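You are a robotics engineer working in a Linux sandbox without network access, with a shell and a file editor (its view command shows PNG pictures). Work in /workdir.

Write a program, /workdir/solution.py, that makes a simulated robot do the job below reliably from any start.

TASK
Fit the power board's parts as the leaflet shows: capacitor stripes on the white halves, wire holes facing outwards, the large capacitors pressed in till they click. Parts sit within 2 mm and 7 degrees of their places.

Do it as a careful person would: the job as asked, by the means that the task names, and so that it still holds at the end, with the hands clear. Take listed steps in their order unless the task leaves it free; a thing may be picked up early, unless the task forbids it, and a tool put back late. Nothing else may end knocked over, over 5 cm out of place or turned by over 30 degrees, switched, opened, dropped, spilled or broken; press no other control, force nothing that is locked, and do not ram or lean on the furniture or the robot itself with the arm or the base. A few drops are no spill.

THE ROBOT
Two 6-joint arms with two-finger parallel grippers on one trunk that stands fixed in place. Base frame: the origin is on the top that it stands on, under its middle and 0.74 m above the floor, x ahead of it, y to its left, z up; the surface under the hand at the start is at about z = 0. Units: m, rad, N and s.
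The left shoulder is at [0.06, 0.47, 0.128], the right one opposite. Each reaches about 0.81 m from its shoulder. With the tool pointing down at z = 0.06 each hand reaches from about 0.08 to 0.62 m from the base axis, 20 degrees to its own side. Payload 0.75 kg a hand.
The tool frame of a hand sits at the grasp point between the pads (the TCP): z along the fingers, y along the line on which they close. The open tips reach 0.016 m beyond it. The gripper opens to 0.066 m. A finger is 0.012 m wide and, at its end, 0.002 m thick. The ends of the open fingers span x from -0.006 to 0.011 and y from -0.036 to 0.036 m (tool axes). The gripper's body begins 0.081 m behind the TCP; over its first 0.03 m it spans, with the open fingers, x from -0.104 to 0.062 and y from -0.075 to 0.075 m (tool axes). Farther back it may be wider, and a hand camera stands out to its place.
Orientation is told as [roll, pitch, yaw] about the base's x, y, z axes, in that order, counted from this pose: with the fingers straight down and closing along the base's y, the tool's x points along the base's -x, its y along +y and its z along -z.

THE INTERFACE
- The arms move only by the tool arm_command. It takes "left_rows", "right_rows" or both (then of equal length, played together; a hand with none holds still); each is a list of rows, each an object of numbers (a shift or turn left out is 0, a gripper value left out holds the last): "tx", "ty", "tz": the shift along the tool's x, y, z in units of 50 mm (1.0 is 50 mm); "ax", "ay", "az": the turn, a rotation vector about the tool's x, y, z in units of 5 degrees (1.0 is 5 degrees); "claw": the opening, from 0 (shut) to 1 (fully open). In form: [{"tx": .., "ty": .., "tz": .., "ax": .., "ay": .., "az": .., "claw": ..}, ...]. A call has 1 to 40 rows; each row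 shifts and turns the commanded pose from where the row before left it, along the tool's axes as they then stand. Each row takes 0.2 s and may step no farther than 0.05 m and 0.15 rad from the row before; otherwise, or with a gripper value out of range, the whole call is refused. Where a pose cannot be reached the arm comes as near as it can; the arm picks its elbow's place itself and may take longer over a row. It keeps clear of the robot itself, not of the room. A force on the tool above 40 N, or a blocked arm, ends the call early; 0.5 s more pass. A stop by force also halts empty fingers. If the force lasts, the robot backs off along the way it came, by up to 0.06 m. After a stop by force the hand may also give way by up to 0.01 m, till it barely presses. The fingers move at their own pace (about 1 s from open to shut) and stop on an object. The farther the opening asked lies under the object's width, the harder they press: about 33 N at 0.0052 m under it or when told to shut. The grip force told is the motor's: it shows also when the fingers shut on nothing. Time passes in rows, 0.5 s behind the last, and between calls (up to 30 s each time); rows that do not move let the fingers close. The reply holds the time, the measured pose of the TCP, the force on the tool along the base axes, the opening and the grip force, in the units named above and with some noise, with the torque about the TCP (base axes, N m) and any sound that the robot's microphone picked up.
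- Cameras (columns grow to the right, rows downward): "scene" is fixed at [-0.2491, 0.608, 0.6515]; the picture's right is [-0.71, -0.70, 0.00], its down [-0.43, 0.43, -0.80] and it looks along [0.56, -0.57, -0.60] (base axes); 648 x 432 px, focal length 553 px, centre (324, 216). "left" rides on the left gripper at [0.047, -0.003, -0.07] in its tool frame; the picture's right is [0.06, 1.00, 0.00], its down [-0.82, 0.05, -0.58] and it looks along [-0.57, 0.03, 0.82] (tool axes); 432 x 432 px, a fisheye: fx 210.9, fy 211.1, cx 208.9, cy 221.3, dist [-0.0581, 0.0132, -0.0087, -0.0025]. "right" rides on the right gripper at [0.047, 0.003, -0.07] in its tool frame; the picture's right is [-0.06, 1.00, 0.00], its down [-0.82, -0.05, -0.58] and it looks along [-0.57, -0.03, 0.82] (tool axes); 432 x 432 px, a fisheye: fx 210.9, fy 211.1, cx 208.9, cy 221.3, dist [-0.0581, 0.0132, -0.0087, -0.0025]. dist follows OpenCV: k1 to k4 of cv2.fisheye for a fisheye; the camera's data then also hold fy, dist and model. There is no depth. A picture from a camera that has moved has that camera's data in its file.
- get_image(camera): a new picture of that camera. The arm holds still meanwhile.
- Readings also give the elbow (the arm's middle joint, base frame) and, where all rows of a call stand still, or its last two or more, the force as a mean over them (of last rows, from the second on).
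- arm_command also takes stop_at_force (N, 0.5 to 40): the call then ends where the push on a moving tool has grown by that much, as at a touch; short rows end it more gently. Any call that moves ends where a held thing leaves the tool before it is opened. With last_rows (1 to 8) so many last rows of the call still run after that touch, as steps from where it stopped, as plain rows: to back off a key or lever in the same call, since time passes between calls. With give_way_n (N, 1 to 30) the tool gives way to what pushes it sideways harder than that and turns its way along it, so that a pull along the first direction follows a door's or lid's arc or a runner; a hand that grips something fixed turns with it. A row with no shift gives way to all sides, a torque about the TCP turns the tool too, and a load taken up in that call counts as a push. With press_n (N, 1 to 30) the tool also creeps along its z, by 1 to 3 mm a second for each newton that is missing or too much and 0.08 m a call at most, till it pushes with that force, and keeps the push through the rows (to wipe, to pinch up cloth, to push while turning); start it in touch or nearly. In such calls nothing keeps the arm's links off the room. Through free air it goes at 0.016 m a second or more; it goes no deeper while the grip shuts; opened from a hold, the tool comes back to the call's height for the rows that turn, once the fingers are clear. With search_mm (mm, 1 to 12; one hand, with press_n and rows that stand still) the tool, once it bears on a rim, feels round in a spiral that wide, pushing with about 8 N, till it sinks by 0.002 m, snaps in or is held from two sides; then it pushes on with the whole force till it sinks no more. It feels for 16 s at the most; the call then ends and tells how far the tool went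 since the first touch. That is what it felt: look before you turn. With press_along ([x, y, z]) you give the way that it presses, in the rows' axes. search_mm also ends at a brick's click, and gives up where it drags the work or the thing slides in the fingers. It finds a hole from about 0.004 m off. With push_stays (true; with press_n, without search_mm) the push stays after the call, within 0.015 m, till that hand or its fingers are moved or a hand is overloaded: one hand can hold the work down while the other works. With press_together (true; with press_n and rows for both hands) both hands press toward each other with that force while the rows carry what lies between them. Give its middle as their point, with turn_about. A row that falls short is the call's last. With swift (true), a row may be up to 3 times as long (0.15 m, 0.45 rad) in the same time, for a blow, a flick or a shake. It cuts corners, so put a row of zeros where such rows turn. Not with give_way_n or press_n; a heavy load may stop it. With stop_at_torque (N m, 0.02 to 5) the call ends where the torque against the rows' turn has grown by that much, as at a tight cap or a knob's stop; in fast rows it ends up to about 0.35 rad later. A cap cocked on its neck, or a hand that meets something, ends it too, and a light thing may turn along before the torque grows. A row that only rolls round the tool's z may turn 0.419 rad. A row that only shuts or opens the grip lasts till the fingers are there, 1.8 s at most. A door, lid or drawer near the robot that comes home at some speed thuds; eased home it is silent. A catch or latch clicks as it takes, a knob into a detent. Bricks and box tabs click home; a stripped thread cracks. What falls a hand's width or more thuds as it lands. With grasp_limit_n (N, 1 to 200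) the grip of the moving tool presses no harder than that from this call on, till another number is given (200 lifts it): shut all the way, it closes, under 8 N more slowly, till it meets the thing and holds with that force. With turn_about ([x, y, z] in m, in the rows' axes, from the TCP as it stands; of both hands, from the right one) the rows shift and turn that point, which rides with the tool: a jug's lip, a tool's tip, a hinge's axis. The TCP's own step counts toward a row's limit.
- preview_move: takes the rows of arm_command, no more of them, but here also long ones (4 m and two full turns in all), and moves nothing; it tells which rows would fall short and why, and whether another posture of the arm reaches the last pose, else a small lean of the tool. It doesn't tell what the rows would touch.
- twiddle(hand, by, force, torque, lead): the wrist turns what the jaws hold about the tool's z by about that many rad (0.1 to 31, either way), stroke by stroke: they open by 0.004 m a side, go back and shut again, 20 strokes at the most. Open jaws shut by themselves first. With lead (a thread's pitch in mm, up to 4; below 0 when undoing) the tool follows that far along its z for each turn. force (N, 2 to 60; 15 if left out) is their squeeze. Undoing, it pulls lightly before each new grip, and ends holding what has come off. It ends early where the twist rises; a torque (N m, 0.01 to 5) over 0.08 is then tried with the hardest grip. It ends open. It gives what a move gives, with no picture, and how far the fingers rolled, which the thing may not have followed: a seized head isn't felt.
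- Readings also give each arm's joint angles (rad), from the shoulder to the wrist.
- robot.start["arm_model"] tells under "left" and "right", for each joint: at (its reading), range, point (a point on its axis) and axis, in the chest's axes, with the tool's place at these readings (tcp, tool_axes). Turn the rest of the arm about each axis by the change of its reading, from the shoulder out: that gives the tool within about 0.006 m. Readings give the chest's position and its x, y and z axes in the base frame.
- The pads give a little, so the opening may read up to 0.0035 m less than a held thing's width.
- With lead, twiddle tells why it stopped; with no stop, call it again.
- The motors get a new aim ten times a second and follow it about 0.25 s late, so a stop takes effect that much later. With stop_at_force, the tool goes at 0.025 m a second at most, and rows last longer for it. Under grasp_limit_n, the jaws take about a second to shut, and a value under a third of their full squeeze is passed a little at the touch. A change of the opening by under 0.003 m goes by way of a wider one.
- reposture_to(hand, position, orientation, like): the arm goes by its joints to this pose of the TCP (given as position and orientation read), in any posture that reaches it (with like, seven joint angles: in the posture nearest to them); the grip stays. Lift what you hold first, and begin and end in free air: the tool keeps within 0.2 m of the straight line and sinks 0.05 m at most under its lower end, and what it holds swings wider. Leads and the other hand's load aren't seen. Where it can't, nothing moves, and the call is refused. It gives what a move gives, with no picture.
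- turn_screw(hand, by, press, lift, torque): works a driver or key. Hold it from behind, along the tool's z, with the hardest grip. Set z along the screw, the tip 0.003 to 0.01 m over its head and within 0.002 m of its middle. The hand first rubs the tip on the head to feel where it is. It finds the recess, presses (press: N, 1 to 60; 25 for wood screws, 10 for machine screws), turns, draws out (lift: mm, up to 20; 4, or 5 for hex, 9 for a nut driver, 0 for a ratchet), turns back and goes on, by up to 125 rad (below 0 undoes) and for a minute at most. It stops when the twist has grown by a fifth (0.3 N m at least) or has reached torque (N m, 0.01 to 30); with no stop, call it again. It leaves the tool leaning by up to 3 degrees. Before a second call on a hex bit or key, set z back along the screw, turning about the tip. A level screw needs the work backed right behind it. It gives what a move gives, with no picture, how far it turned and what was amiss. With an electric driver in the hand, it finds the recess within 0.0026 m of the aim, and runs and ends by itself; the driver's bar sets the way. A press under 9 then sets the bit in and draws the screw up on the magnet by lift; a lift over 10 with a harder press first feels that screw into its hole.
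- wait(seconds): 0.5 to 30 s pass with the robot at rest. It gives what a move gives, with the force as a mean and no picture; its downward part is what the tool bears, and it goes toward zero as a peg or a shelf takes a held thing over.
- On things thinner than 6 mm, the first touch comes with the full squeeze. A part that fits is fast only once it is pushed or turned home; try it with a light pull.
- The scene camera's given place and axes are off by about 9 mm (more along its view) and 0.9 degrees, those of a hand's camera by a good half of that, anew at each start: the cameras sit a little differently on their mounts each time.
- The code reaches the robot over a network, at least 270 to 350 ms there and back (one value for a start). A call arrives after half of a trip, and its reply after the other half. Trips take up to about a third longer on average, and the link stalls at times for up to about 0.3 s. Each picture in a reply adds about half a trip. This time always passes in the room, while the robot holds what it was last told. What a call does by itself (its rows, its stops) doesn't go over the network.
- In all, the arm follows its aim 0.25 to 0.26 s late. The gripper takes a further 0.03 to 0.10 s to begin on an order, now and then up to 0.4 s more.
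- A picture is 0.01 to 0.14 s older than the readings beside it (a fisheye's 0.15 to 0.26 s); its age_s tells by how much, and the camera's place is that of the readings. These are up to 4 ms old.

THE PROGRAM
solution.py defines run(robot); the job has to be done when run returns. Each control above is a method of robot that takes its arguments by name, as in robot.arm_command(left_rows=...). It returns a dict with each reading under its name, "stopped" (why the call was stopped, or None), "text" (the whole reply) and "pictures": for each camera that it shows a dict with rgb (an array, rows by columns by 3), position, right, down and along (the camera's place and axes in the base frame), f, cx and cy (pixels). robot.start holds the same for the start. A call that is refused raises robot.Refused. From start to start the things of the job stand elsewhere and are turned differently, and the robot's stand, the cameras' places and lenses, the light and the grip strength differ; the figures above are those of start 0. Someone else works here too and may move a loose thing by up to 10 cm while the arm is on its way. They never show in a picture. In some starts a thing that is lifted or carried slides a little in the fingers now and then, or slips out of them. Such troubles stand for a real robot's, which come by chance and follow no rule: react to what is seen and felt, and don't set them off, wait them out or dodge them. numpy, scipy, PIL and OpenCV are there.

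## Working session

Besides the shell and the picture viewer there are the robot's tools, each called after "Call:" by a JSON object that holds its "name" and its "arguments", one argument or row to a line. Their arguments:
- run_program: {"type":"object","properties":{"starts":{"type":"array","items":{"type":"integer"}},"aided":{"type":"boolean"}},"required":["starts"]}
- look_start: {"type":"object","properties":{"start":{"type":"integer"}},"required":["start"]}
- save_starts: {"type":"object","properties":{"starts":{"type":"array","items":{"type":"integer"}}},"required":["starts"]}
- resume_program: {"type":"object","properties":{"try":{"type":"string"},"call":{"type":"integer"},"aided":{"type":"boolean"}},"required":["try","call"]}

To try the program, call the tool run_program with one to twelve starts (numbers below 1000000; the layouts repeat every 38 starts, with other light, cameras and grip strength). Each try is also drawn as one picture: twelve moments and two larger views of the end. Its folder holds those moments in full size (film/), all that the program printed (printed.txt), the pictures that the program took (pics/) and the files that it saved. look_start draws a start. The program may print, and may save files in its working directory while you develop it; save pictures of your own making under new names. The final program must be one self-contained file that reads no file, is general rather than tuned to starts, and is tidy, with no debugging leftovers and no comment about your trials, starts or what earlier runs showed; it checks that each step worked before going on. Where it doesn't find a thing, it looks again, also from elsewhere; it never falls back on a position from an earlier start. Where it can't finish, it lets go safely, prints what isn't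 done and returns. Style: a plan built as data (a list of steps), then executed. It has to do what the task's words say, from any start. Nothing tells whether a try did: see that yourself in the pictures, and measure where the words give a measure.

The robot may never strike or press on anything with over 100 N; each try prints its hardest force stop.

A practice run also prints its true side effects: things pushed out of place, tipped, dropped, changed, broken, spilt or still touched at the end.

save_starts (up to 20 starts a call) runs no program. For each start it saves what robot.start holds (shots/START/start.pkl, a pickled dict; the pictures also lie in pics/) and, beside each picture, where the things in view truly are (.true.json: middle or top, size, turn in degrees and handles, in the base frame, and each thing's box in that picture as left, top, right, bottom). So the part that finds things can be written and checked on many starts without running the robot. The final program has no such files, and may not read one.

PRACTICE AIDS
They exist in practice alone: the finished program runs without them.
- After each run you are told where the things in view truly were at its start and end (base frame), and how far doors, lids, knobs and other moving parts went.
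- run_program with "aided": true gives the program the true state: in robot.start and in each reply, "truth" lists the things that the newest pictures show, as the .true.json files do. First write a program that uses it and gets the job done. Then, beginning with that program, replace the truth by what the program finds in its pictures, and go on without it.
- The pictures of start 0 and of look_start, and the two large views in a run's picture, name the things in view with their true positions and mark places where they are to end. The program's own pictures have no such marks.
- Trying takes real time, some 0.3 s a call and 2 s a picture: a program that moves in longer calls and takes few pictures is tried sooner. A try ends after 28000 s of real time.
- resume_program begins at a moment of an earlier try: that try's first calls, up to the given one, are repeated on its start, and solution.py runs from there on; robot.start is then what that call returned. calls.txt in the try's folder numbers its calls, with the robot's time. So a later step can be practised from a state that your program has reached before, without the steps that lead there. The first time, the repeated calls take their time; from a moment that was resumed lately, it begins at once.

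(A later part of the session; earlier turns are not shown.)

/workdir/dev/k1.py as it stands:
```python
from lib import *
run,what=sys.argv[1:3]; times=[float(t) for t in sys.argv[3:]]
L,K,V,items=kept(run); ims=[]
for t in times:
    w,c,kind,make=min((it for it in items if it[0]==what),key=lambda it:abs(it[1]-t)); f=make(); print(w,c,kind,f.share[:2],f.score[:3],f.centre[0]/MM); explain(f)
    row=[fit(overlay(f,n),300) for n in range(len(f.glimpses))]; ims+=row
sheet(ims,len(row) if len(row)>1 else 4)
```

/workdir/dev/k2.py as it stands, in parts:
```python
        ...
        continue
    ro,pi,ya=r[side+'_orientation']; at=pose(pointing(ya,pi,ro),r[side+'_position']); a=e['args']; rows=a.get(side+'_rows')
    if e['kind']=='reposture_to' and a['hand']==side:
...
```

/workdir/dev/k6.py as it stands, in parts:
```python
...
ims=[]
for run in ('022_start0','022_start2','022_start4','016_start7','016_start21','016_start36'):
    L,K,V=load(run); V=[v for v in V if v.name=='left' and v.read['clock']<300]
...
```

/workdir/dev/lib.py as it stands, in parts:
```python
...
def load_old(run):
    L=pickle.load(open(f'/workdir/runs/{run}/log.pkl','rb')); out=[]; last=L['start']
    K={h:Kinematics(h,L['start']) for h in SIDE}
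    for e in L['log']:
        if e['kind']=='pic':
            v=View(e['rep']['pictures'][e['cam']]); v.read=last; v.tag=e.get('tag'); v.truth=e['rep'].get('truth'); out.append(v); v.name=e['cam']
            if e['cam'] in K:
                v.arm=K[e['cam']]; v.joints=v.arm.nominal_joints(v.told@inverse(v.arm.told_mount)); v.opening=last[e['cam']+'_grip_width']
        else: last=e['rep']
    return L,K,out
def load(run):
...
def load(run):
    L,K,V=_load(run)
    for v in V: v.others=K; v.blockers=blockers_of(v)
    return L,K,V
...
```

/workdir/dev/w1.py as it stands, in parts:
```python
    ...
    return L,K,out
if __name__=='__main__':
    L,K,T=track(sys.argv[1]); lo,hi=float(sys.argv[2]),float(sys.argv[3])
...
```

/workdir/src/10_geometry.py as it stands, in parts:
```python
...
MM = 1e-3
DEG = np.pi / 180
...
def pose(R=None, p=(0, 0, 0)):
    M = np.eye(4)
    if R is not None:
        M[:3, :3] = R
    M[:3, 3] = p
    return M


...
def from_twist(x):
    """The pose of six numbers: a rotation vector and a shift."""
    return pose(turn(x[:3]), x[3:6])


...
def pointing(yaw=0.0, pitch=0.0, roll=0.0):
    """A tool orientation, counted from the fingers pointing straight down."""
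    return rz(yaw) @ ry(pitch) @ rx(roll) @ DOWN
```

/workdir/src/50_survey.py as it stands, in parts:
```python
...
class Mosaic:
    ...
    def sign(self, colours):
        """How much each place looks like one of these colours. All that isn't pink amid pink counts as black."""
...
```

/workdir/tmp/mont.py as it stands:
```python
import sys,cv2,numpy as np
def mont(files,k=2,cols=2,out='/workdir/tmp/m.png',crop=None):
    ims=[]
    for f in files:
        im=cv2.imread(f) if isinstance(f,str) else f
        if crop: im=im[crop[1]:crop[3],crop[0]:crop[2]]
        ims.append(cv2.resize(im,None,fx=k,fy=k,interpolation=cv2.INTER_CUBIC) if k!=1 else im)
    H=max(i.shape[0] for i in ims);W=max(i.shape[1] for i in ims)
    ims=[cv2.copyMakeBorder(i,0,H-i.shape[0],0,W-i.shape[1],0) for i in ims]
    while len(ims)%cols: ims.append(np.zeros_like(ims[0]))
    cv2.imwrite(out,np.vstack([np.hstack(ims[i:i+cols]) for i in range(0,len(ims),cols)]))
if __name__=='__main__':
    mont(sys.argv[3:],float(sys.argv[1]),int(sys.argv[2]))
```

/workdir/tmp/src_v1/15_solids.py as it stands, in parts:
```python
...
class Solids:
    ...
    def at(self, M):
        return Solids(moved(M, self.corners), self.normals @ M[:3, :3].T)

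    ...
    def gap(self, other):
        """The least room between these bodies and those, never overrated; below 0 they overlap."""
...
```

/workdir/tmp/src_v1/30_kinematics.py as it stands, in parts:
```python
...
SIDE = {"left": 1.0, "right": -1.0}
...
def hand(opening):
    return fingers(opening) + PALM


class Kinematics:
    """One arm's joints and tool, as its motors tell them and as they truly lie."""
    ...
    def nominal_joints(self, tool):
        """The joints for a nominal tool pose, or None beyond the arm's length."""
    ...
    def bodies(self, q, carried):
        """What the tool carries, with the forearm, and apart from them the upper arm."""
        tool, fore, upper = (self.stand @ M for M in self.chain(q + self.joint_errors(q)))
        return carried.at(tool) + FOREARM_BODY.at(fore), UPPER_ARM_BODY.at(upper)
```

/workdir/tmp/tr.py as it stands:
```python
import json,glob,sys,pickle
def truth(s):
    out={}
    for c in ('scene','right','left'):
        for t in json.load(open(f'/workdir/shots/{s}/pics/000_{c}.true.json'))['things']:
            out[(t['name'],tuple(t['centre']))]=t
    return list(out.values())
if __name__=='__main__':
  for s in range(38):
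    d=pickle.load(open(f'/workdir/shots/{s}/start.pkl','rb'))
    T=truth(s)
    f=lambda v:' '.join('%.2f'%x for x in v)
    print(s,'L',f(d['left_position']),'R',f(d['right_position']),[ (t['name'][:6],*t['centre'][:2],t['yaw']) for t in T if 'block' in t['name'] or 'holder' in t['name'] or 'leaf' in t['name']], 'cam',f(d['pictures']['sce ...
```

```bash
cd /workdir; sed -n 1,60p dev/e8.py | cut -c1-220; for r in runs/015_*; do echo $r; cut -c1-150 $r/printed.txt; done | head -150
```

```text
HALF = {'film capacitor': (13, 5.5), 'buzzer': (9, 9), 'screw terminal': (11.5, 6), 'choke': (10, 10), 'small capacitor': (8, 8), 'power relay': (6.5, 14.5), 'transformer': (20.5, 17.5), 'heat sink': (17.5, 6.5), 'large 
VARIANT = 2
def about(p, R): return shift(*p) @ pose(R) @ shift(*-np.array(p))
def main(r):
    x = X(r); L, R = x.arms['left'], x.arms['right']
    x.calibrate()
    seen = {(t['name'], round(t['centre'][0], 2), round(t['centre'][1], 2)): t for e in [dict(rep=r.start)] + r.log for t in e['rep'].get('truth', []) if t['name'] in PINS and t['foot_top_z'][0] > 0.004}
    for t in seen.values():
        name, near = t['name'], np.array(t['centre'][:2]); a = L if near[1] > 0 else R
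        x.go(a, pose(pointing(), (*(near - [0.02, 0]), 0.13)), rest=1); r.tag = ('look', name); a.look(); a.read(r.wait(seconds=0.5))
        P, t = x.true(name, near); Hh = t['size'][2] - 0.0055
        def state(what):
            t = x.true(name, near)[1]; print('  ', what, t['centre'], t.get('tilt'), t['yaw'], t['foot_top_z'][0], [(b['centre'], b['tilt']) for b in r.last['truth'] if 'parts block' in b['name'] and (b['centre'][1] > 0)
        along = [-90, 90] if name == 'power relay' else [0, 180]
        dirs = along if VARIANT == 2 else [d + 90 for d in along]
        best = None
        for d in dirs:
            F = P @ pose(rz(d * DEG)); half = HALF[name][d % 180 != 0] * MM; us = (pin_points(name) @ rz(d * DEG))[:, 0]
            rim = np.array([half, 0, 0]); far = np.array([us.min(), 0, -0.0055]); t1 = np.arctan2(0.0055, half - us.min())
            if VARIANT == 2:
                A = [about(rim, ry(t)) for t in np.linspace(0, t1 + 9 * DEG, 6)[1:]]; tw = about((us.max(), 0, 0), rz(20 * DEG)); A += [blend(np.eye(4), tw, 0.5) @ A[-1], tw @ A[-1]]
                A1 = tw @ about(rim, ry(t1)); B = [A1] + [A1 @ about(far, ry(-t)) for t in np.linspace(0, t1 + 14 * DEG, 6)[1:]]
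            else:
                t1 = np.arctan2(0.0055, half - us.max()); A = [about(rim, ry(t)) for t in np.linspace(0, min(t1 + 6 * DEG, 48 * DEG), 8)[1:]]; B = []
            for k in (90, -90):
                G = pose(pointing(k * DEG), (0, 0, Hh + 0.016 - min(Hh - 0.005, 0.024))) @ shift(x=-0.004)
                qs = [a.reach(F @ M @ G) for M in [np.eye(4), shift(z=0.04)] + A + B]
                if all(q is not None for q in qs):
                    obs = x.leaf + TABLE.at(shift(z=0.012)) + box((-120, 120), (-72, 72), (-22, 6)).at(x.C.board); c = min(clearance(a, q, hand(2 * half), obs) for q in qs)
                    score = min(c, 0.002) - 0.0001 * np.abs(np.diff(qs, axis=0)).sum() + (0.01 if d == -90 else 0)
                    if not best or score > best[0]: best = (score, F, G, A, B, half, d, c)
        print(name, near, best and best[6:])
        if not best: continue
        _, F, G, A, B, half, _, _ = best; T = F @ G; op = 2 * half + 0.018
        x.go(a, shift(z=0.045) @ T, low=False, opening=op, rest=1); x.line(a, T, rest=1); a.settle(T, within(2, 1.2, 1.5), tries=2); a.grip(0); state('grasped')
        def free(M):
            x.line(a, shift(z=0.012) @ F @ M @ G, step=0.004, free=False, rest=1); state('lifted'); a.look()
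            return not any(b['centre'][2] > 0.0075 or b['tilt'] > 1 for b in r.last['truth'] if 'parts block' in b['name'])
        a.look(); last = np.eye(4); done = False
        for nm, S in (('pried', A), ('back', B)):
            if not S or done: continue
            a.follow([a.joints(shift(z=-0.005) @ F @ M @ G) for M in [last] + S], free=False, rest=1); last = S[-1]; state(nm)
            if nm == 'back' or not B or name == 'buzzer': done = free(last)
        if done:
            D = shift(z=0.05) @ T; x.line(a, D); D[:2, 3] = (0.1, near[1] * 0.6); D[2, 3] = T[2, 3]
            if a.reach(D) is not None: x.go(a, shift(z=0.04) @ D, low=False); x.line(a, D); last = inverse(F) @ D @ inverse(G)
        else: x.line(a, F @ last @ G, free=False)
        a.grip(op); x.line(a, shift(z=0.06) @ F @ last @ G); x.park(a)
runs/015_start29
again -0.03899999999999998
screw terminal [0.21 0.24] -21.0 0.001
   grasped z19 t 0 [('6', 0)] F -0.6 T0.11 0.0218 
   stroke 0 z22 t 28 [('6', 0)] F 7.4 T0.19 0.0218 
   stroke 1 z19 t 28 [('7', 1)] F -6.2 T0.25 0.0221 
   stroke 2 z25 t 30 [('6', 0)] F 5.6 T0.16 0.0218 
   stroke 3 z24 t 29 [('6', 0)] F -1.7 T0.11 0.0218 
   stroke 4 z26 t 30 [('6', 0)] F 0.2 T0.14 0.0218 
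   stroke 5 z29 t 30 [('6', 0)] F -1.7 T0.12 0.0218 
   lifted z37 t 1 [('6', 0)] F -3.8 T0.16 0.0218 
transformer [0.31 0.38] 0.0 -0.005
   grasped z23 t 0 [('6', 0)] F 5.9 T0.16 0.0403 
   stroke 0 z32 t 29 [('6', 0)] F 19.1 T0.19 0.0403 
   stroke 1 z31 t 28 [('6', 0)] F 15.0 T0.66 0.0406 
   stroke 2 z32 t 32 [('6', 0)] F 10.1 T0.23 0.0406 
   stroke 3 z31 t 28 [('6', 0)] F 2.1 T0.26 0.0406 
   stroke 4 z32 t 32 [('6', 0)] F 0.7 T0.20 0.0406 
   stroke 5 z34 t 28 [('6', 0)] F -2.3 T0.12 0.0406 
   lifted z44 t 2 [('6', 0)] F -5.0 T0.16 0.0406 
runs/015_start4
film capacitor [0.24 0.32] 78.0 -0.0
   grasped z19 t 3 [('6', 0)] F 4.4 T0.11 0.025 
   stroke 0 z20 t 6 [('6', 0)] F 13.4 T0.43 0.0296 
   stroke 1 z26 t 28 [('6', 0)] F 15.9 T0.39 0.0252 
   stroke 2 z25 t 31 [('6', 0)] F 13.3 T0.34 0.0247 
   stroke 3 z28 t 31 [('6', 0)] F 9.9 T0.25 0.0247 
   stroke 4 z26 t 31 [('6', 0)] F 1.4 T0.19 0.0247 
   stroke 5 z29 t 32 [('6', 0)] F -0.7 T0.14 0.0247 
   lifted z38 t 11 [('6', 0)] F -4.7 T0.19 0.0247 
heat sink [ 0.27 -0.24] 6.0 0.003
   grasped z28 t 0 [('6', 0)] F -0.6 T0.18 0.0348 
   stroke 0 z31 t 1 [('8', 1)] F 2.8 T1.20 0.0455 
   stroke 1 z40 t 17 [('39', 17)] F 12.7 T0.92 0.0385 
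   stroke 2 z35 t 2 [('10', 2)] F 4.0 T1.33 0.0452 
   stroke 3 z39 t 16 [('38', 16)] F 5.7 T0.78 0.0385 
   stroke 4 z37 t 3 [('12', 3)] F 4.8 T1.19 0.0452 
   stroke 5 z40 t 18 [('41', 18)] F 16.1 T0.62 0.0377 
   lifted z41 t 8 [('15', 8)] F -4.7 T0.30 0.0346 
large capacitor [0.37 0.33] 26.0 0.009
   grasped z30 t 0 [('6', 0)] F 4.5 T0.16 0.0234 
   stroke 0 z35 t 14 [('14', 4)] F 5.6 T1.30 0.0283 
   stroke 1 z31 t 13 [('6', 0)] F 2.8 T0.76 0.0289 
   stroke 2 z33 t 14 [('9', 1)] F -4.7 T0.74 0.0281 
   stroke 3 z32 t 14 [('6', 0)] F 2.3 T0.62 0.0278 
   stroke 4 z34 t 31 [('6', 0)] F -0.8 T0.18 0.0234 
   stroke 5 z37 t 29 [('6', 0)] F -0.7 T0.12 0.0234 
   lifted z46 t 3 [('6', 0)] F -4.6 T0.17 0.0234 
runs/015_start5
small capacitor [0.25 0.32] 20.0 0.003
   grasped z23 t 0 [('6', 0)] F 3.4 T0.18 0.0145 
   stroke 0 z25 t 16 [('7', 1)] F -1.9 T0.77 0.0174 
   stroke 1 z23 t 12 [('6', 0)] F 5.1 T0.62 0.0186 
   stroke 2 z27 t 14 [('8', 1)] F -2.2 T0.63 0.018 
   stroke 3 z25 t 12 [('7', 1)] F -0.3 T0.64 0.0186 
   stroke 4 z28 t 13 [('9', 1)] F -2.5 T0.59 0.0183 
   stroke 5 z24 t 4 [('6', 0)] F 11.6 T0.36 0.0188 
   lifted z33 t 1 [('12', 2)] F -9.1 T0.08 0.0142 
power relay [ 0.32 -0.23] -127.0 0.004
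  hold None
   grasped z23 t 1 [('6', 0)] F 16.2 T1.05 0.0119 
   stroke 0 z31 t 20 [('12', 13)] F 9.3 T0.69 0.0139 
   stroke 1 z30 t 26 [('15', 18)] F 4.5 T0.47 0.0128 
   stroke 2 z29 t 29 [('8', 4)] F -3.3 T0.13 0.0119 
   stroke 3 z31 t 31 [('6', 0)] F -0.4 T0.16 0.0119 
   stroke 4 z33 t 29 [('6', 0)] F -1.2 T0.14 0.0119 
   stroke 5 z33 t 31 [('6', 0)] F 0.5 T0.15 0.0119 
   lifted z43 t 5 [('6', 0)] F -3.4 T0.17 0.0119 
runs/015_start6
again -0.0026446533203124956
film capacitor [0.46 0.29] 119.0 -0.049
   grasped z19 t 2 [('6', 0)] F 5.2 T0.07 0.025 
   stroke 0 z23 t 21 [('6', 0)] F 2.5 T0.47 0.0271 
   stroke 1 z30 t 14 [('12', 3)] F 5.4 T1.45 0.0281 
   stroke 2 z29 t 33 [('6', 0)] F -1.3 T0.14 0.0252 
   stroke 3 z30 t 27 [('6', 0)] F -0.3 T0.13 0.0252 
   stroke 4 z31 t 33 [('6', 0)] F -1.9 T0.12 0.0252 
   stroke 5 z34 t 27 [('6', 0)] F 0.0 T0.19 0.0252 
   lifted z40 t 3 [('6', 0)] F -3.5 T0.16 0.0252 
small capacitor [0.28 0.22] -179.0 0.002
   grasped z21 t 0 [('6', 0)] F 5.1 T0.14 0.0153 
   stroke 0 z22 t 10 [('6', 0)] F 12.9 T0.62 0.0191 
   stroke 1 z23 t 15 [('6', 0)] F -1.6 T0.61 0.0178 
   stroke 2 z23 t 18 [('6', 0)] F 7.0 T0.37 0.0168 
   stroke 3 z24 t 21 [('7', 0)] F -3.6 T0.46 0.016 
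   stroke 4 z24 t 23 [('6', 0)] F 1.8 T0.22 0.0155 
   stroke 5 z31 t 28 [('6', 0)] F 0.0 T0.20 0.0147 
   lifted z39 t 4 [('6', 0)] F -4.6 T0.17 0.0147 
large capacitor [0.39 0.21] 119.0 0.009
   grasped z30 t 1 [('6', 0)] F 0.6 T0.18 0.0235 
   stroke 0 z35 t 18 [('10', 2)] F -0.6 T0.74 0.0273 
   stroke 1 z36 t 30 [('6', 0)] F -1.3 T0.16 0.0235 
   stroke 2 z37 t 34 [('6', 0)] F -1.5 T0.13 0.0235 
   stroke 3 z38 t 31 [('6', 0)] F 0.4 T0.15 0.0235 
   stroke 4 z40 t 34 [('6', 0)] F -2.0 T0.13 0.0235 
   stroke 5 z42 t 31 [('6', 0)] F 0.3 T0.16 0.0235 
   lifted z50 t 13 [('6', 0)] F -2.6 T0.17 0.0235 
```

```bash
cd /workdir; for r in runs/011_* runs/012_start{0,4,5} runs/013_start{0,4,5}; do echo $r; cut -c1-170 $r/printed.txt | grep -v "^ *$" | tail -32; done
```

```text
runs/011_start0
   [0.8 2.4] hover [ 1.81  2.93 12.24] False [-0.04  2.22 15.11] end [ 0.73  0.64  7.1  -0.77 -0.51  0.25] 9.2 s []
   [-0.8  2.4] hover [ 0.7   1.5  11.64] False [-1.42  2.36 11.88] end [ 0.28  1.52  6.84  0.02  0.01 -0.34] 9.3 s []
   [-2.   1.5] hover [-0.5   1.94 10.95] False [-3.55  2.22 15.09] end [-2.4   0.62  6.97 -0.49 -0.23 -0.21] 9.3 s []
   [-2.5  0. ] hover [-1.76 -1.69 12.55] True [-3.25  1.22 13.09] end [-1.78  0.55  7.06  0.55 -0.29 -0.56] 9.2 s []
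   [-2.  -1.5] hover [ 0.77 -2.01  9.59] False [-2.26 -0.1  12.41] end [-1.06 -0.52  7.07 -0.32 -0.24 -0.73] 9.2 s []
   [-0.8 -2.4] hover [-0.01 -1.28 11.62] True [-1.58 -1.51 12.6 ] end [-1.28 -1.25  7.23  0.08  0.19  0.57] 7.1 s []
   [ 0.8 -2.4] hover [ 0.97 -1.58 11.83] False [ 0.62 -0.92 12.1 ] end [ 1.33 -1.46  7.15  0.15 -0.1   0.17] 9.4 s []
   [ 2.  -1.5] hover [ 1.4   0.06 13.63] False [ 0.66 -0.55 16.1 ] end [ 2.1  -1.89  7.   -0.89 -0.42 -0.45] 9.2 s []
large capacitor grasp err [-0.52 -1.78 -0.7   0.43 -0.53 -1.1 ] True [ 1.45 -1.7  -0.51  0.47 -0.33  0.29] 1.2 s
  width 0.0235 [('wide', [0.332, 0.258, 0.006], -90.0, 0)]
  lift 0.1 [0.312, 0.257, 0.033] 1 [('wide', [0.332, 0.257, 0.008], -90.0, 1)] [1.6, -2.8, -11.2] []
  lift 3.7 [0.312, 0.256, 0.036] 1 [('wide', [0.332, 0.257, 0.011], -89.0, 2)] [4.2, -4.9, -10.4] []
  lift 9.1 [0.312, 0.257, 0.041] 1 [('wide', [0.332, 0.258, 0.015], -88.0, 4)] [2.5, -3.3, -11.4] []
  lift 16.7 [0.311, 0.257, 0.048] 1 [('wide', [0.33, 0.258, 0.021], -87.0, 7)] [3.1, -1.9, -11.5] []
  BLOCK LIFTED
large capacitor grasp err [-1.02 -3.86 -3.71 -1.38  1.28  0.21] True [ 3.75 10.19  2.17  0.32  0.55  0.43] 2.5 s
  width 0.0235 [('wide', [0.33, 0.261, 0.006], -87.0, 0)]
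  lift 3.8 [0.21, 0.179, 0.031] 0 [('wide', [0.329, 0.261, 0.007], -87.0, 1)] [-0.3, -1.1, -8.8] []
  lift 6.7 [0.21, 0.18, 0.034] 1 [('wide', [0.329, 0.262, 0.009], -88.0, 1)] [2.8, -0.4, -8.2] []
  lift 11.6 [0.21, 0.181, 0.039] 2 [('wide', [0.329, 0.263, 0.011], -88.0, 2)] [0.8, 0.1, -7.5] []
  lift 19.2 [0.212, 0.181, 0.046] 3 [('wide', [0.33, 0.263, 0.014], -88.0, 3)] [1.0, -0.7, -8.8] []
  BLOCK LIFTED
transformer grasp err [-5.19  2.34 -2.25  0.53  0.64 -0.71] True [-5.19  2.34 -2.25  0.53  0.64 -0.71] 0.0 s
  width 0.0345 [('wide', [0.328, 0.263, 0.006], -88.0, 0)]
  lift 5.2 [0.348, 0.442, 0.022] 0 [('wide', [0.328, 0.263, 0.006], -88.0, 0)] [0.6, -1.0, -6.4] []
  lift 10.1 [0.348, 0.442, 0.027] 0 [('wide', [0.328, 0.263, 0.006], -88.0, 0)] [1.1, -0.1, -5.6] []
  lift 15.7 [0.348, 0.442, 0.033] 0 [('wide', [0.328, 0.263, 0.006], -88.0, 0)] [0.3, -0.5, -6.3] []
  lift 23.3 [0.348, 0.442, 0.04] 0 [('wide', [0.328, 0.263, 0.006], -88.0, 0)] [0.7, -0.4, -6.6] []
  held [  -1.97    0.99 2547.62 -384.24   51.04  -46.6 ] 0
   [0 0] hover [-14.3   81.95  19.92] False [-72.7   70.99 -42.34] end [-73.44  70.06 -46.87  -4.73   8.22  16.24] 24.5 s []
   press 4 [-46.57  84.74 -28.4   -1.5    3.68  15.03] [1.0, -2.5, 1.8] [0.357, 0.437, 0.017] 0 []
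   left {'name': 'transformer', 'centre': [0.357, 0.437, 0.017], 'size': [0.041, 0.035, 0.034], 'yaw': 56.0, 'tilt': 0, 'foot_top_z': [0.0, 0.034]}
runs/012_start0
  File "<frozen runpy>", line 203, in _run_module_as_main
  File "<frozen runpy>", line 88, in _run_code
  File "solution.py", line 551, in run
    try: main(r)
         ~~~~^^^
  File "solution.py", line 622, in main
    print(R.joints(H)); jgo(R, shift(z=0.03) @ H, via=0, opening=0.0); lgo(R, shift(z=-0.012) @ H, step=0.005, free=False); print(R.reply['right_contact_force'], R.here()
                                                                       ~~~^^^^^^^^^^^^^^^^^^^^^^^^^^^^^^^^^^^^^^^^^^^^^^^^
  File "solution.py", line 559, in lgo
    def lgo(a, B, step=0.01, **k): return a.follow(a.straight_line(a.here(), B, step), **k)
                                          ~~~~~~~~^^^^^^^^^^^^^^^^^^^^^^^^^^^^^^^^^^^^^^^^^
  File "solution.py", line 562, in _logged
    q0, aim0, b = self.at.copy(), self.aim.copy(), self.bias.copy(); rep = _follow(self, path, *a, **k)
                                                                           ~~~~~~~^^^^^^^^^^^^^^^^^^^^^
  File "solution.py", line 318, in follow
    reply = self.send(rows, **options)
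  File "solution.py", line 301, in send
    self.take_aim()
    ~~~~~~~~~~~~~^^
  File "solution.py", line 270, in take_aim
    self.read(self.robot.reposture_to(hand=self.side, like=self.reply[self.side + "_joint angles"], **told))
              ~~~~~~~~~~~~~~~~~~~~~~~^^^^^^^^^^^^^^^^^^^^^^^^^^^^^^^^^^^^^^^^^^^^^^^^^^^^^^^^^^^^^^^^^^^^^^
  File "solution.py", line 544, in call
    rep = getattr(s._r, name)(**k); s.last = {**s.last, **rep}
           ~~~~~~~~~~~~^^
Refused: it found no way there; nothing moved
runs/012_start4
Traceback (most recent call last):
  File "solution.py", line 551, in run
    try: main(r)
         ~~~~^^^
  File "solution.py", line 598, in main
    C, W = calibrate(r, arms, ['left', 'right'])
           ~~~~~~~~~^^^^^^^^^^^^^^^^^^^^^^^^^^^^
  File "solution.py", line 573, in calibrate
    b = [t for t in r.start['truth'] if 'holder' in t['name']][0]['centre']
        ~~~~~~~~~~~~~~~~~~~~~~~~~~~~~~~~~~~~~~~~~~~~~~~~~~~~~~^^^
IndexError: list index out of range
runs/012_start5
Traceback (most recent call last):
  File "solution.py", line 551, in run
    try: main(r)
         ~~~~^^^
  File "solution.py", line 598, in main
    C, W = calibrate(r, arms, ['left', 'right'])
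           ~~~~~~~~~^^^^^^^^^^^^^^^^^^^^^^^^^^^^
  File "solution.py", line 573, in calibrate
    b = [t for t in r.start['truth'] if 'holder' in t['name']][0]['centre']
        ~~~~~~~~~~~~~~~~~~~~~~~~~~~~~~~~~~~~~~~~~~~~~~~~~~~~~~^^^
IndexError: list index out of range
runs/013_start0
   grasped [0.209, 0.18, 0.029] 2 [([0.332, 0.258, 0.006], 0)] 7.3 1.6 0.0235 []
   held down [0.209, 0.18, 0.029] 2 [([0.332, 0.258, 0.006], 0)] 7.3 1.6 0.0235 []
   pull 3 0.2 [0.21, 0.181, 0.03] 2 [([0.333, 0.258, 0.007], 0)] -12.5 15.0 0.0235 []
   pull 6 1.3 [0.21, 0.182, 0.031] 2 [([0.334, 0.259, 0.007], 0)] -13.2 13.8 0.0235 []
   pull 9 3.3 [0.21, 0.183, 0.033] 1 [([0.334, 0.259, 0.008], 1)] -15.8 15.7 0.0235 []
   pull 12 6.3 [0.21, 0.183, 0.036] 1 [([0.334, 0.259, 0.009], 1)] -14.7 14.9 0.0235 []
   pull 16 10.2 [0.211, 0.183, 0.04] 1 [([0.334, 0.26, 0.011], 2)] -14.8 16.0 0.0235 []
   pull 20 14.6 [0.211, 0.184, 0.044] 1 [([0.334, 0.26, 0.012], 3)] -13.4 17.4 0.0235 []
   let go [0.211, 0.183, 0.048] 1 [([0.334, 0.259, 0.014], 4)] -13.4 17.4 0.0235 []
large capacitor lever (np.float64(0.11749328146866991), (35, -90))
   grasped [0.31, 0.26, 0.03] 0 [([0.331, 0.26, 0.006], 0)] -0.2 0.4 0.0235 []
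   held down [0.309, 0.261, 0.031] 0 [([0.33, 0.261, 0.006], 0)] -0.2 0.4 0.0235 []
   pull 3 2.5 [0.31, 0.261, 0.031] 1 [([0.33, 0.261, 0.006], 0)] 6.3 16.7 0.0235 []
   pull 6 3.7 [0.31, 0.261, 0.031] 2 [([0.33, 0.261, 0.007], 1)] -10.9 17.3 0.0235 []
   pull 9 4.6 [0.31, 0.261, 0.032] 1 [([0.33, 0.262, 0.007], 1)] -11.2 11.5 0.0235 []
   pull 12 6.5 [0.309, 0.262, 0.034] 2 [([0.329, 0.263, 0.009], 1)] -13.4 9.9 0.0235 []
   pull 16 10.2 [0.309, 0.262, 0.036] 3 [([0.328, 0.264, 0.011], 3)] -15.2 15.6 0.0235 []
   pull 20 13.5 [0.308, 0.262, 0.039] 4 [([0.328, 0.264, 0.013], 4)] -9.9 15.9 0.0235 []
   let go [0.31, 0.26, 0.042] 3 [([0.329, 0.262, 0.015], 3)] -9.9 15.9 0.0235 []
screw terminal lever (np.float64(0.39568326051931724), (45, 0))
   grasped [0.424, 0.263, 0.022] 27 [([0.329, 0.262, 0.006], 0)] 4.7 -0.1 0.0115 []
   held down [0.424, 0.263, 0.022] 27 [([0.329, 0.262, 0.006], 0)] 4.7 -0.1 0.0115 []
   pull 3 2.0 [0.426, 0.263, 0.025] 27 [([0.329, 0.262, 0.006], 0)] -4.5 13.0 0.0112 []
   pull 6 4.6 [0.426, 0.263, 0.028] 27 [([0.329, 0.262, 0.006], 0)] -3.9 12.8 0.0112 []
   pull 9 8.5 [0.428, 0.261, 0.032] 27 [([0.329, 0.262, 0.006], 0)] -3.5 12.0 0.0112 []
   pull 12 10.9 [0.424, 0.264, 0.034] 27 [([0.329, 0.262, 0.006], 0)] -2.2 12.6 0.0112 []
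   pull 16 15.6 [0.426, 0.262, 0.039] 27 [([0.329, 0.262, 0.006], 0)] -3.9 12.6 0.0112 []
   let go [0.426, 0.261, 0.039] 27 [([0.329, 0.262, 0.006], 0)] -3.9 12.6 0.0112 []
   push 6 -4.2 [0.149, 0.271, 0.013] 27 [([0.329, 0.262, 0.006], 0)] 19.9 -0.7 0.0112 []
   push 12 -6.3 [0.149, 0.269, 0.013] 20 [([0.329, 0.262, 0.006], 0)] 30.7 -0.6 0.0115 []
   push 18 -11.4 [0.147, 0.265, 0.011] 1 [([0.329, 0.262, 0.006], 0)] 23.9 -0.2 0.0112 []
   push 24 -13.5 [0.147, 0.265, 0.012] 1 [([0.329, 0.262, 0.006], 0)] 5.1 0.7 0.0112 ['stops so far: 1, the hardest at 44 N']
runs/013_start4
left [0.28 0.  ] True
left 7 [ 0.28 -0.02]
right [ 0.27 -0.02] True
right 7 [ 0.28 -0.02]
Traceback (most recent call last):
  File "solution.py", line 747, in run
    try: main(r)
         ~~~~^^^
  File "solution.py", line 813, in main
    b = min(blocks(), key=lambda b: abs(b['centre'][1] - near[1])); B = x.W @ pose(rz(b['yaw'] * DEG), b['centre']); half = np.array(b['size'][:2]) / 2
ValueError: min() iterable argument is empty
runs/013_start5
left [ 0.27 -0.03] True
left 7 [ 0.26 -0.03]
right [ 0.29 -0.03] True
right 7 [ 0.27 -0.02]
power relay lever None
small capacitor lever (np.float64(0.08121903165230988), (15, 0))
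   grasped [0.248, 0.321, 0.023] 0 [([0.333, 0.257, 0.006], 0)] 2.9 0.4 0.0145 []
   held down [0.248, 0.321, 0.022] 0 [] 2.9 0.4 0.0145 []
   pull 3 3.9 [0.248, 0.32, 0.027] 0 [] -9.6 6.0 0.0145 ['stops so far: 1, the hardest at 56 N']
   pull 6 6.2 [0.248, 0.32, 0.03] 0 [] -9.4 5.8 0.0145 ['stops so far: 1, the hardest at 56 N']
   pull 9 10.0 [0.248, 0.32, 0.033] 0 [] -9.2 7.1 0.0145 ['stops so far: 1, the hardest at 56 N']
   pull 12 12.5 [0.249, 0.32, 0.036] 0 [] -8.5 6.1 0.0145 ['stops so far: 1, the hardest at 56 N']
   let go [0.249, 0.32, 0.037] 1 [] -8.5 6.1 0.0145 ['stops so far: 1, the hardest at 56 N']
```

```bash
cd /workdir/dev; python k2.py 022_start0 left 560 625 | cut -c1-100; python k2.py 022_start0 left 1099 1112; python - <<'EOF'
from lib import *
L=pickle.load(open('/workdir/runs/022_start2/log.pkl','rb')); k=Kinematics('left',L['start'])
for q in ([0.433, -0.161, 2.503, 0.326, 0.977, 0.874],[0.243, -0.333, 2.684, 0.56, 0.834, 0.459],[-0.038,-0.349,2.829,0.889,0.84,-0.169]):
    q=np.array(q); f,u=k.bodies(q,hand(0.028)); print([round(f[i:i+1].gap(u)/MM) for i in range(8,12)],[round(f[i:i+1].gap(k.base)/MM) for i in range(8,12)])
EOF
```

```text
565.3 268 arm 20 [310.4  -5.9  98.8] dq [-1 -7 -6  2 -2  1] F [ 1 -2  2] M [ 0.14  0.08 -0.04] w23.2
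    pic left 269
568.0 270 arm 5 [308.3  -5.3  59.8] dq [  3  -9   7   6 -12  -1] F [ 0 -1  2] M [ 0.19  0.02 -0.03] 
569.2 271 arm 2 [308.8  -5.7  58.3] dq [  4 -10   3   5  -8   2] F [ 0 -2  2] M [ 0.18  0.05 -0.04] 
570.4 272 arm 2 [309.   -6.2  56.4] dq [  4 -12   1   4  -5   3] F [ 1 -3  2] M [ 0.16  0.05 -0.05] 
571.7 273 arm 2 [309.1  -5.4  52.5] dq [ 5  2 -5  5  1  1] F [-4  7  4] M [-0.11 -0.1   0.03] w23.2 
572.9 274 arm 2 [309.4  -4.5  54.4] dq [  7 -39 -17  -2   4   5] F [ 2 -2 -3] M [-0.19 -0.03  0.01] 
574.1 275 arm 2 [308.5  -7.7  56.4] dq [  5 -38 -12   7  -3  -3] F [ 3 -5 -2] M [ 0.16  0.04 -0.03] 
575.4 276 arm 2 [308.5  -7.7  56.9] dq [  5 -37 -12  -4   6   1] F [ 1 -2 -3] M [-0.21 -0.03  0.04] 
576.6 277 arm 2 [307.8  -6.4  57.7] dq [  3 -35 -13   1   3   1] F [ 0  2 -3] M [-0.19 -0.05  0.01] 
577.9 278 arm 2 [307.5  -6.5  53.7] dq [  3  -1 -14   1   6   3] F [-4  6  1] M [-0.15 -0.06 -0.02] 
579.1 279 arm 2 [308.   -6.3  54.2] dq [  0 -41 -20  -1  11   4] F [ 1 -2 -4] M [-0.14 -0.01  0.05] 
580.5 280 arm 2 [309.3  -8.3  56.8] dq [ -1 -43  -8   4  -4  -2] F [ 2 -2 -3] M [0.12 0.05 0.  ] w23
581.8 281 arm 2 [307.9  -6.6  58. ] dq [ -2 -41  -8   4  -1  -4] F [ 1  0 -4] M [-0.19 -0.08  0.06] 
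583.0 282 arm 2 [309.   -8.2  60. ] dq [ -1 -41  -1   2  -9   5] F [ 0  0 -3] M [ 0.04 -0.04 -0.02] 
584.2 283 arm 2 [308.9  -8.7  53.8] dq [-2 -5  1  3 -5 -2] F [-5  9  4] M [-0.06 -0.06 -0.02] w23.2 
585.5 284 arm 2 [308.7  -8.   58.7] dq [ -1 -48   5   7   5  -3] F [  5 -10  -2] M [-0.09 -0.12  0.0
    pic left 285
587.5 286 arm 2 [308.1  -7.5  59.7] dq [ -2 -47   5   5  -3  -2] F [ 5 -8 -2] M [ 0.15 -0.01 -0.01] 
588.7 287 arm 2 [308.5  -7.2  60.2] dq [ -1 -45   4  -5  -2   1] F [ 5 -8 -2] M [-0.05  0.07  0.03] 
590.0 288 arm 2 [309.8  -6.2  60.6] dq [ -1 -44   4   2 -10   4] F [ 1 -2 -2] M [ 0.07  0.02 -0.04] 
591.2 289 arm 2 [309.5  -6.6  61. ] dq [ -1 -42   2   9 -10  -1] F [ 2 -4 -2] M [ 0.17 -0.04 -0.05] 
592.5 290 arm 2 [308.8  -6.9  54.3] dq [-1 -8  4  5 -8  1] F [0 1 2] M [ 0.16  0.04 -0.06] w23.2 
593.7 291 arm 2 [309.   -7.4  58.5] dq [ -1 -47   8   2  -4  -1] F [ 3 -7 -3] M [-0.1  -0.11  0.  ] 
595.0 292 arm 2 [308.4  -6.3  60.2] dq [  0 -42   5   1   2  -2] F [ 4 -8 -1] M [-0.18 -0.02  0.03] 
596.2 293 arm 2 [307.3  -4.4  53.8] dq [ -1 -10   5   2  -4  -1] F [-3  4  4] M [-0.12 -0.13 -0.02] 
597.4 294 arm 2 [308.   -4.5  57.9] dq [ -1 -48   6   1  -9  -1] F [ 3 -4 -4] M [-0.16 -0.07  0.  ] 
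598.6 295 arm 2 [308.6  -5.2  60.4] dq [  0 -40   1   1  -6   4] F [ 3 -6 -1] M [ 0.14  0.   -0.06] 
599.9 296 arm 2 [308.8  -5.2  60.8] dq [  0 -39   1   1 -11   0] F [ 1  0 -3] M [-0.01  0.04  0.02] 
601.1 297 arm 2 [310.2  -6.4  60.9] dq [  0 -38   0   3  -2  -5] F [ 6 -9  0] M [0.11 0.14 0.  ] w23
602.4 298 arm 2 [310.3  -5.4  53.8] dq [  2 -12   1   0  -3   2] F [-3  4  2] M [-0.02 -0.13  0.01] 
603.6 299 arm 2 [312.   -6.8  64.6] dq [  7 -50   6   3  -7   7] F [ 0  0 -4] M [-0.15 -0.03  0.04] 
    pic left 300
605.6 301 arm 2 [309.2  -4.7  59.9] dq [  8 -44   4   5  -3   4] F [ 6 -9 -1] M [ 0.05 -0.02  0.  ] 
606.8 302 arm 2 [308.1  -5.8  60.2] dq [  7 -42   1   7  -5  -1] F [ 3 -4 -2] M [ 0.17  0.06 -0.09] 
608.0 303 arm 2 [307.9  -6.   58.9] dq [  7 -42  -2  -3   0   1] F [ 6 -9  0] M [ 0.1   0.15 -0.03] 
609.2 304 arm 2 [307.7  -5.7  58.5] dq [  6 -38 -11  -4   8   5] F [ 6 -9 -1] M [ 0.1   0.12 -0.01] 
610.5 305 arm 2 [307.4  -4.6  57. ] dq [  6  -1 -20  -2  13   3] F [0 0 2] M [ 0.12  0.11 -0.05] w23
611.8 306 arm 2 [308.5  -5.2  63.2] dq [  8  -5 -26  -6  10   8] F [-5  8 -2] M [-0.16  0.    0.01] 
613.0 307 arm 2 [310.6  -8.5  63.4] dq [  6  -6 -23  -2   5   6] F [-2  3  0] M [ 0.07  0.09 -0.02] 
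614.3 308 arm 2 [310.9  -7.9  64.1] dq [  6  -7 -18   4   9   2] F [-2  3  0] M [-0.11 -0.07  0.04] 
615.5 309 arm 2 [309.9  -7.1  64.5] dq [  6  -7 -18   3   7   6] F [-2  5 -1] M [-0.1  -0.15 -0.01] 
616.7 310 arm 2 [308.3  -6.7  57.5] dq [  5  -2 -16   0   4   5] F [-1  2  1] M [ 0.2   0.06 -0.04] 
618.0 311 arm 2 [307.7  -2.8  58.6] dq [  2 -42   1   2  -1  -2] F [ 5 -8 -1] M [-0.2  -0.04  0.03] 
619.2 312 arm 2 [308.2  -4.   58.2] dq [  1 -38  -6   2  -3  -4] F [ 3 -5 -1] M [ 0.12  0.01 -0.03] 
620.4 313 arm 2 [308.8  -4.9  58.6] dq [  2 -38  -5   1  -7  -2] F [ 2 -3 -2] M [ 0.12  0.03 -0.06] 
621.7 314 arm 2 [310.   -5.9  58.7] dq [  2 -37  -6   3   2  -4] F [ 3 -5 -3] M [-0.04  0.01  0.01] 
622.9 315 arm 2 [308.8  -6.   55. ] dq [ 1 -7 -2 -1 -2  3] F [ 1 -1  3] M [ 0.1   0.14 -0.02] w23.2 
624.1 316 arm 2 [309.2  -7.2  61.7] dq [  1 -41 -16   8  11   4] F [ 0  0 -4] M [-0.08 -0.16  0.03] 
    pic left 317
1099.1 550 arm 2 [310.  -47.5  63.7] dq [ -4  -5 -29   7  17   2] F [-5 10 -1] M [-0.13 -0.11 -0.01] w23.2 
    pic left 551
1101.2 552 arm 2 [307.6 -47.4  55.5] dq [  1  -7 -21   6  17  -2] F [ 2 -2  1] M [ 0.16  0.03 -0.01] w23.2 
1102.4 553 arm 2 [307.6 -48.1  54. ] dq [  1 -16 -10   5   3  -2] F [-6 11 -1] M [-0.08 -0.1   0.06] w23.2 
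1103.7 554 arm 2 [307.9 -48.5  52.7] dq [  1 -19  -8  -2   5   2] F [ 2 -5  1] M [0.11 0.06 0.01] w23.2 
1104.9 555 arm 2 [308.8 -48.2  54.7] dq [  1 -19   0   2  -2   3] F [-6 11 -2] M [-0.17  0.01  0.01] w23.2 
1106.1 556 arm 2 [309.2 -47.8  47.2] dq [  2   4 -20   3  19   5] F [ 4 -8 10] M [ 0.19  0.01 -0.03] w23.2 
1107.6 557 arm 3 [309. -48.  45.] dq [ 0 11 -5 -3 16  1] F [ 2 -4 12] M [ 0.08  0.06 -0.05] w23.2 
1109.0 558 arm 3 [309.2 -48.   45.2] dq [  0 -30  -5   3  -2  -2] F [ 3 -5  1] M [ 0.11  0.17 -0.05] w23.2 
1110.3 559 arm 1 [308.9 -48.3  45.4] dq [ -1 -28  -7   2   0  -2] F [ 0  2 -1] M [-0.02  0.05 -0.01] w31.2 
1111.9 560 arm 4 [309.8 -50.4  88.5] dq [ -7  -9 -19   5  14  -1] F [-6  8 -2] M [-0.12 -0.12  0.03] w31.2 
[60, 60, 60, 60] [60, 60, 60, 60]
[52, 60, 60, 60] [23, 60, 60, 60]
[47, 52, 60, 60] [10, 33, 58, 30]
```

```bash
cd /workdir/dev; cat > k7.py <<'EOF'
from lib import *
def samples(run,side):
    L=pickle.load(open(f'/workdir/runs/{run}/log.pkl','rb')); K=Kinematics(side,L['start']); aim=None; out=[]; qb=None
    for i,e in enumerate(L['log']):
        r=e['rep']
        if e['kind']=='pic': continue
        ro,pi,ya=r[side+'_orientation']; at=pose(pointing(ya,pi,ro),r[side+'_position']); a=e['args']; rows=a.get(side+'_rows'); q=K.nominal_joints(at)
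        if e['kind']=='reposture_to' and a['hand']==side:
            ro,pi,ya=a['orientation']; aim=pose(pointing(ya,pi,ro),a['position'])
        elif rows:
            Q=[K.nominal_joints(aim)]
            for w in rows: aim=aim@from_twist(np.array([w.get(k,0) for k in ('ax','ay','az','tx','ty','tz')])*np.repeat([5*DEG,0.05],3)); Q.append(K.nominal_joints(aim))
            if r['stopped'] or 'press_n' in a: aim=None if 'press_n' in a else at
            elif all(x is not None for x in Q):
                Q=np.array(Q); d=np.diff(Q,axis=0); rest=sum(abs(x).max()<1e-9 for x in d[-3:])
                sg=np.zeros(6); dist=np.zeros(6); speed=np.zeros(6)
                for j in range(6):
                    dd=d[abs(d[:,j])>1e-5,j]
                    if len(dd):
                        s=np.sign(dd[-1]); n=1
                        while n<len(dd) and np.sign(dd[-n-1])==s: n+=1
                        sg[j]=s; dist[j]=abs(q[j]-qb[j]) if n==len(dd) else abs(dd[-n:].sum())-0.04; speed[j]=abs(dd[-1])
                out.append(dict(q=q,dq=Q[-1]-q,sg=sg,dist=dist,speed=speed,rest=rest,z=at[2,3],w=r[side+'_grip_width'],t=r['clock'],load=K.load(q),n=len(rows)))
            if aim is None: aim=at
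        qb=q
    return out
if __name__=='__main__':
  for run in ('022_start0','022_start2','022_start4','016_start7','016_start21','016_start36'):
    for side in SIDE:
        S=[s for s in samples(run,side) if s['z']>0.066 and abs(s['dq']).max()<0.08]; line='%s %s '%(run[4:],side[0])
        for j,l in ((1,0),(2,1),(4,2),(0,None),(3,None),(5,None)):
            line+='| J%d'%(j+1)
            for sg in (1,-1):
                X=np.array([(1,s['load'][l] if l is not None else 0,s['dq'][j]*1000) for s in S if s['sg'][j]==sg and s['dist'][j]>0.01])
                if l is None: line+=' %.0f(%.1f)'%(X[:,2].mean(),X[:,2].std()); continue
                c=np.linalg.lstsq(X[:,:2],X[:,2],rcond=None)[0]; line+=' %.0f%+.0fL(%.1f)'%(*c,(X[:,:2]@c-X[:,2]).std())
        print(line)
EOF
python k7.py
```

```text
start0 l | J2 -2-4L(4.7) -5-26L(3.8)| J3 -15+15L(7.1) -23+8L(10.4)| J5 6-5L(7.2) -3-2L(8.1)| J1 3(3.8) -1(4.5)| J4 5(5.4) -2(4.0)| J6 5(6.1) 0(7.0)
start0 r | J2 8-10L(5.7) 1-29L(4.2)| J3 -4+4L(6.0) -14-2L(6.6)| J5 2+7L(5.9) -7+14L(6.6)| J1 -1(4.0) -7(6.9)| J4 6(6.8) -4(6.2)| J6 -1(5.8) -7(9.1)
start2 l | J2 5-9L(3.3) -5-22L(3.9)| J3 -11+12L(5.0) -6-11L(3.5)| J5 5+0L(2.8) -6-2L(5.0)| J1 -1(4.1) -4(3.6)| J4 4(4.5) -4(3.7)| J6 -0(5.4) -4(6.3)
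start2 r | J2 -4-1L(4.2) 2-31L(3.4)| J3 5-13L(6.4) -30+13L(7.3)| J5 6-13L(5.2) 3-5L(6.8)| J1 -2(4.4) -4(5.8)| J4 3(7.3) -2(2.0)| J6 2(8.1) -7(8.8)
start4 l | J2 -1-4L(3.1) -8-23L(3.3)| J3 -1+4L(2.9) -23+8L(4.0)| J5 -0-8L(3.8) -7+5L(4.0)| J1 4(3.0) 0(2.7)| J4 5(7.9) -5(3.9)| J6 -1(8.2) -6(8.5)
start4 r | J2 -0-4L(2.6) -4-24L(2.7)| J3 1-2L(2.8) -8-6L(3.0)| J5 5-4L(3.1) -4+4L(3.2)| J1 2(2.5) -2(2.4)| J4 2(3.3) -4(3.4)| J6 4(3.3) -3(3.6)
start7 l | J2 1-6L(4.5) -6-23L(3.5)| J3 4-5L(5.0) -26+15L(8.1)| J5 2-10L(5.3) -4+0L(4.2)| J1 1(3.4) -4(4.8)| J4 3(3.4) -2(2.2)| J6 3(5.3) -5(5.3)
start7 r | J2 2-6L(2.2) -1-25L(4.0)| J3 23-26L(3.9) 22-37L(3.3)| J5 2-5L(2.9) -3-4L(4.2)| J1 0(3.7) -0(1.2)| J4 4(1.3) -3(3.9)| J6 1(4.4) -3(3.4)
start21 l | J2 1-4L(3.9) -3-27L(4.4)| J3 -34+36L(7.7) 3-21L(7.9)| J5 5-3L(4.5) -4-2L(5.0)| J1 2(5.0) 0(2.3)| J4 3(3.0) -2(2.9)| J6 2(3.9) -1(5.3)
start21 r | J2 7-10L(4.2) -9-17L(3.1)| J3 6-9L(6.1) 36-52L(6.4)| J5 3-11L(4.2) -4+0L(4.4)| J1 0(2.2) -3(4.3)| J4 5(3.5) -2(2.7)| J6 1(2.6) -6(5.3)
start36 l | J2 3-6L(3.5) -2-27L(4.8)| J3 -16+15L(3.5) -55+41L(4.7)| J5 3+7L(4.5) -1-3L(3.7)| J1 3(4.7) 3(4.9)| J4 4(3.1) -1(4.0)| J6 0(6.0) -0(4.7)
start36 r | J2 -2-1L(3.1) -4-24L(3.0)| J3 -17+19L(3.9) 21-35L(4.5)| J5 1-13L(2.8) -5-15L(4.1)| J1 5(3.6) -0(3.2)| J4 3(3.2) -4(3.4)| J6 4(3.7) -3(3.7)
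```

```bash
cd /workdir/dev; python k1.py 022_start4 held 815 880 250; python k1.py 022_start0 held 320 >/dev/null; cp ../tmp/m.png ../tmp/m2.png;  python k1.py 022_start4 held 815 880 > /dev/null; python -c "
import cv2,numpy as np
cv2.imwrite('/workdir/tmp/m.png',np.vstack([cv2.imread('/workdir/tmp/m.png'),cv2.imread('/workdir/tmp/m2.png')]))"
```

```text
held 815.1 large capacitor [0.734 0.737] [2072.435 2071.527 2037.733] [5.113 0.074 3.081]
2072 prior -5 | F 67/109 C 205/323 M 0/0 P 0/21 col 6664/6791 | F 30/56 C 67/152 M 0/43 P 0/0 col 1169/1207 | F 0/0 C 134/205 M 34/70 P 0/3 col 3146/3307 | F 0/0 C 103/181 M 0/0 P 0/0 col 1642/1650 | F 34/53 C 103/182 M 0/0 P 0/3 col 2728/2779 [-0.2  0.  -0.  -0.1 -0.   0.  -0.1  0.2  0.1 -0.1]
held 880.1 large capacitor [0.716 0.701] [2373.277 2293.693 2240.648] [ 4.438 -0.009  4.26 ]
2373 prior -9 | F 3/96 C 109/325 M 177/230 P 0/0 col 4912/5261 | F 52/73 C 122/194 M 30/56 P 15/19 col 2590/2668 | F 48/74 C 125/197 M 0/0 P 19/20 col 3023/3194 | F 44/70 C 107/171 M 0/0 P 11/19 col 2409/2439 | F 36/69 C 98/182 M 3/10 P 13/19 col 2712/2797 [-0.1  0.3  0.1 -0.1 -0.  -0.2  0.   0.2 -0.   0.1]
held 249.0 film capacitor [0.835 0.835] [1898.414 1898.414 1814.176] [4.705 0.231 8.234]
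1898 prior -3 | F 54/87 C 144/197 M 0/0 P 0/0 col 4400/4492 | F 59/67 C 69/104 M 0/0 P 12/19 col 1171/1194 | F 69/84 C 118/134 M 0/0 P 4/18 col 2471/2610 | F 43/70 C 70/97 M 0/0 P 18/19 col 1352/1382 | F 63/76 C 102/126 M 0/0 P 9/20 col 2397/2413 [ 0.1  0.1  0.1 -0.  -0.  -0.1  0.  -0.  -0.1  0.1]
```

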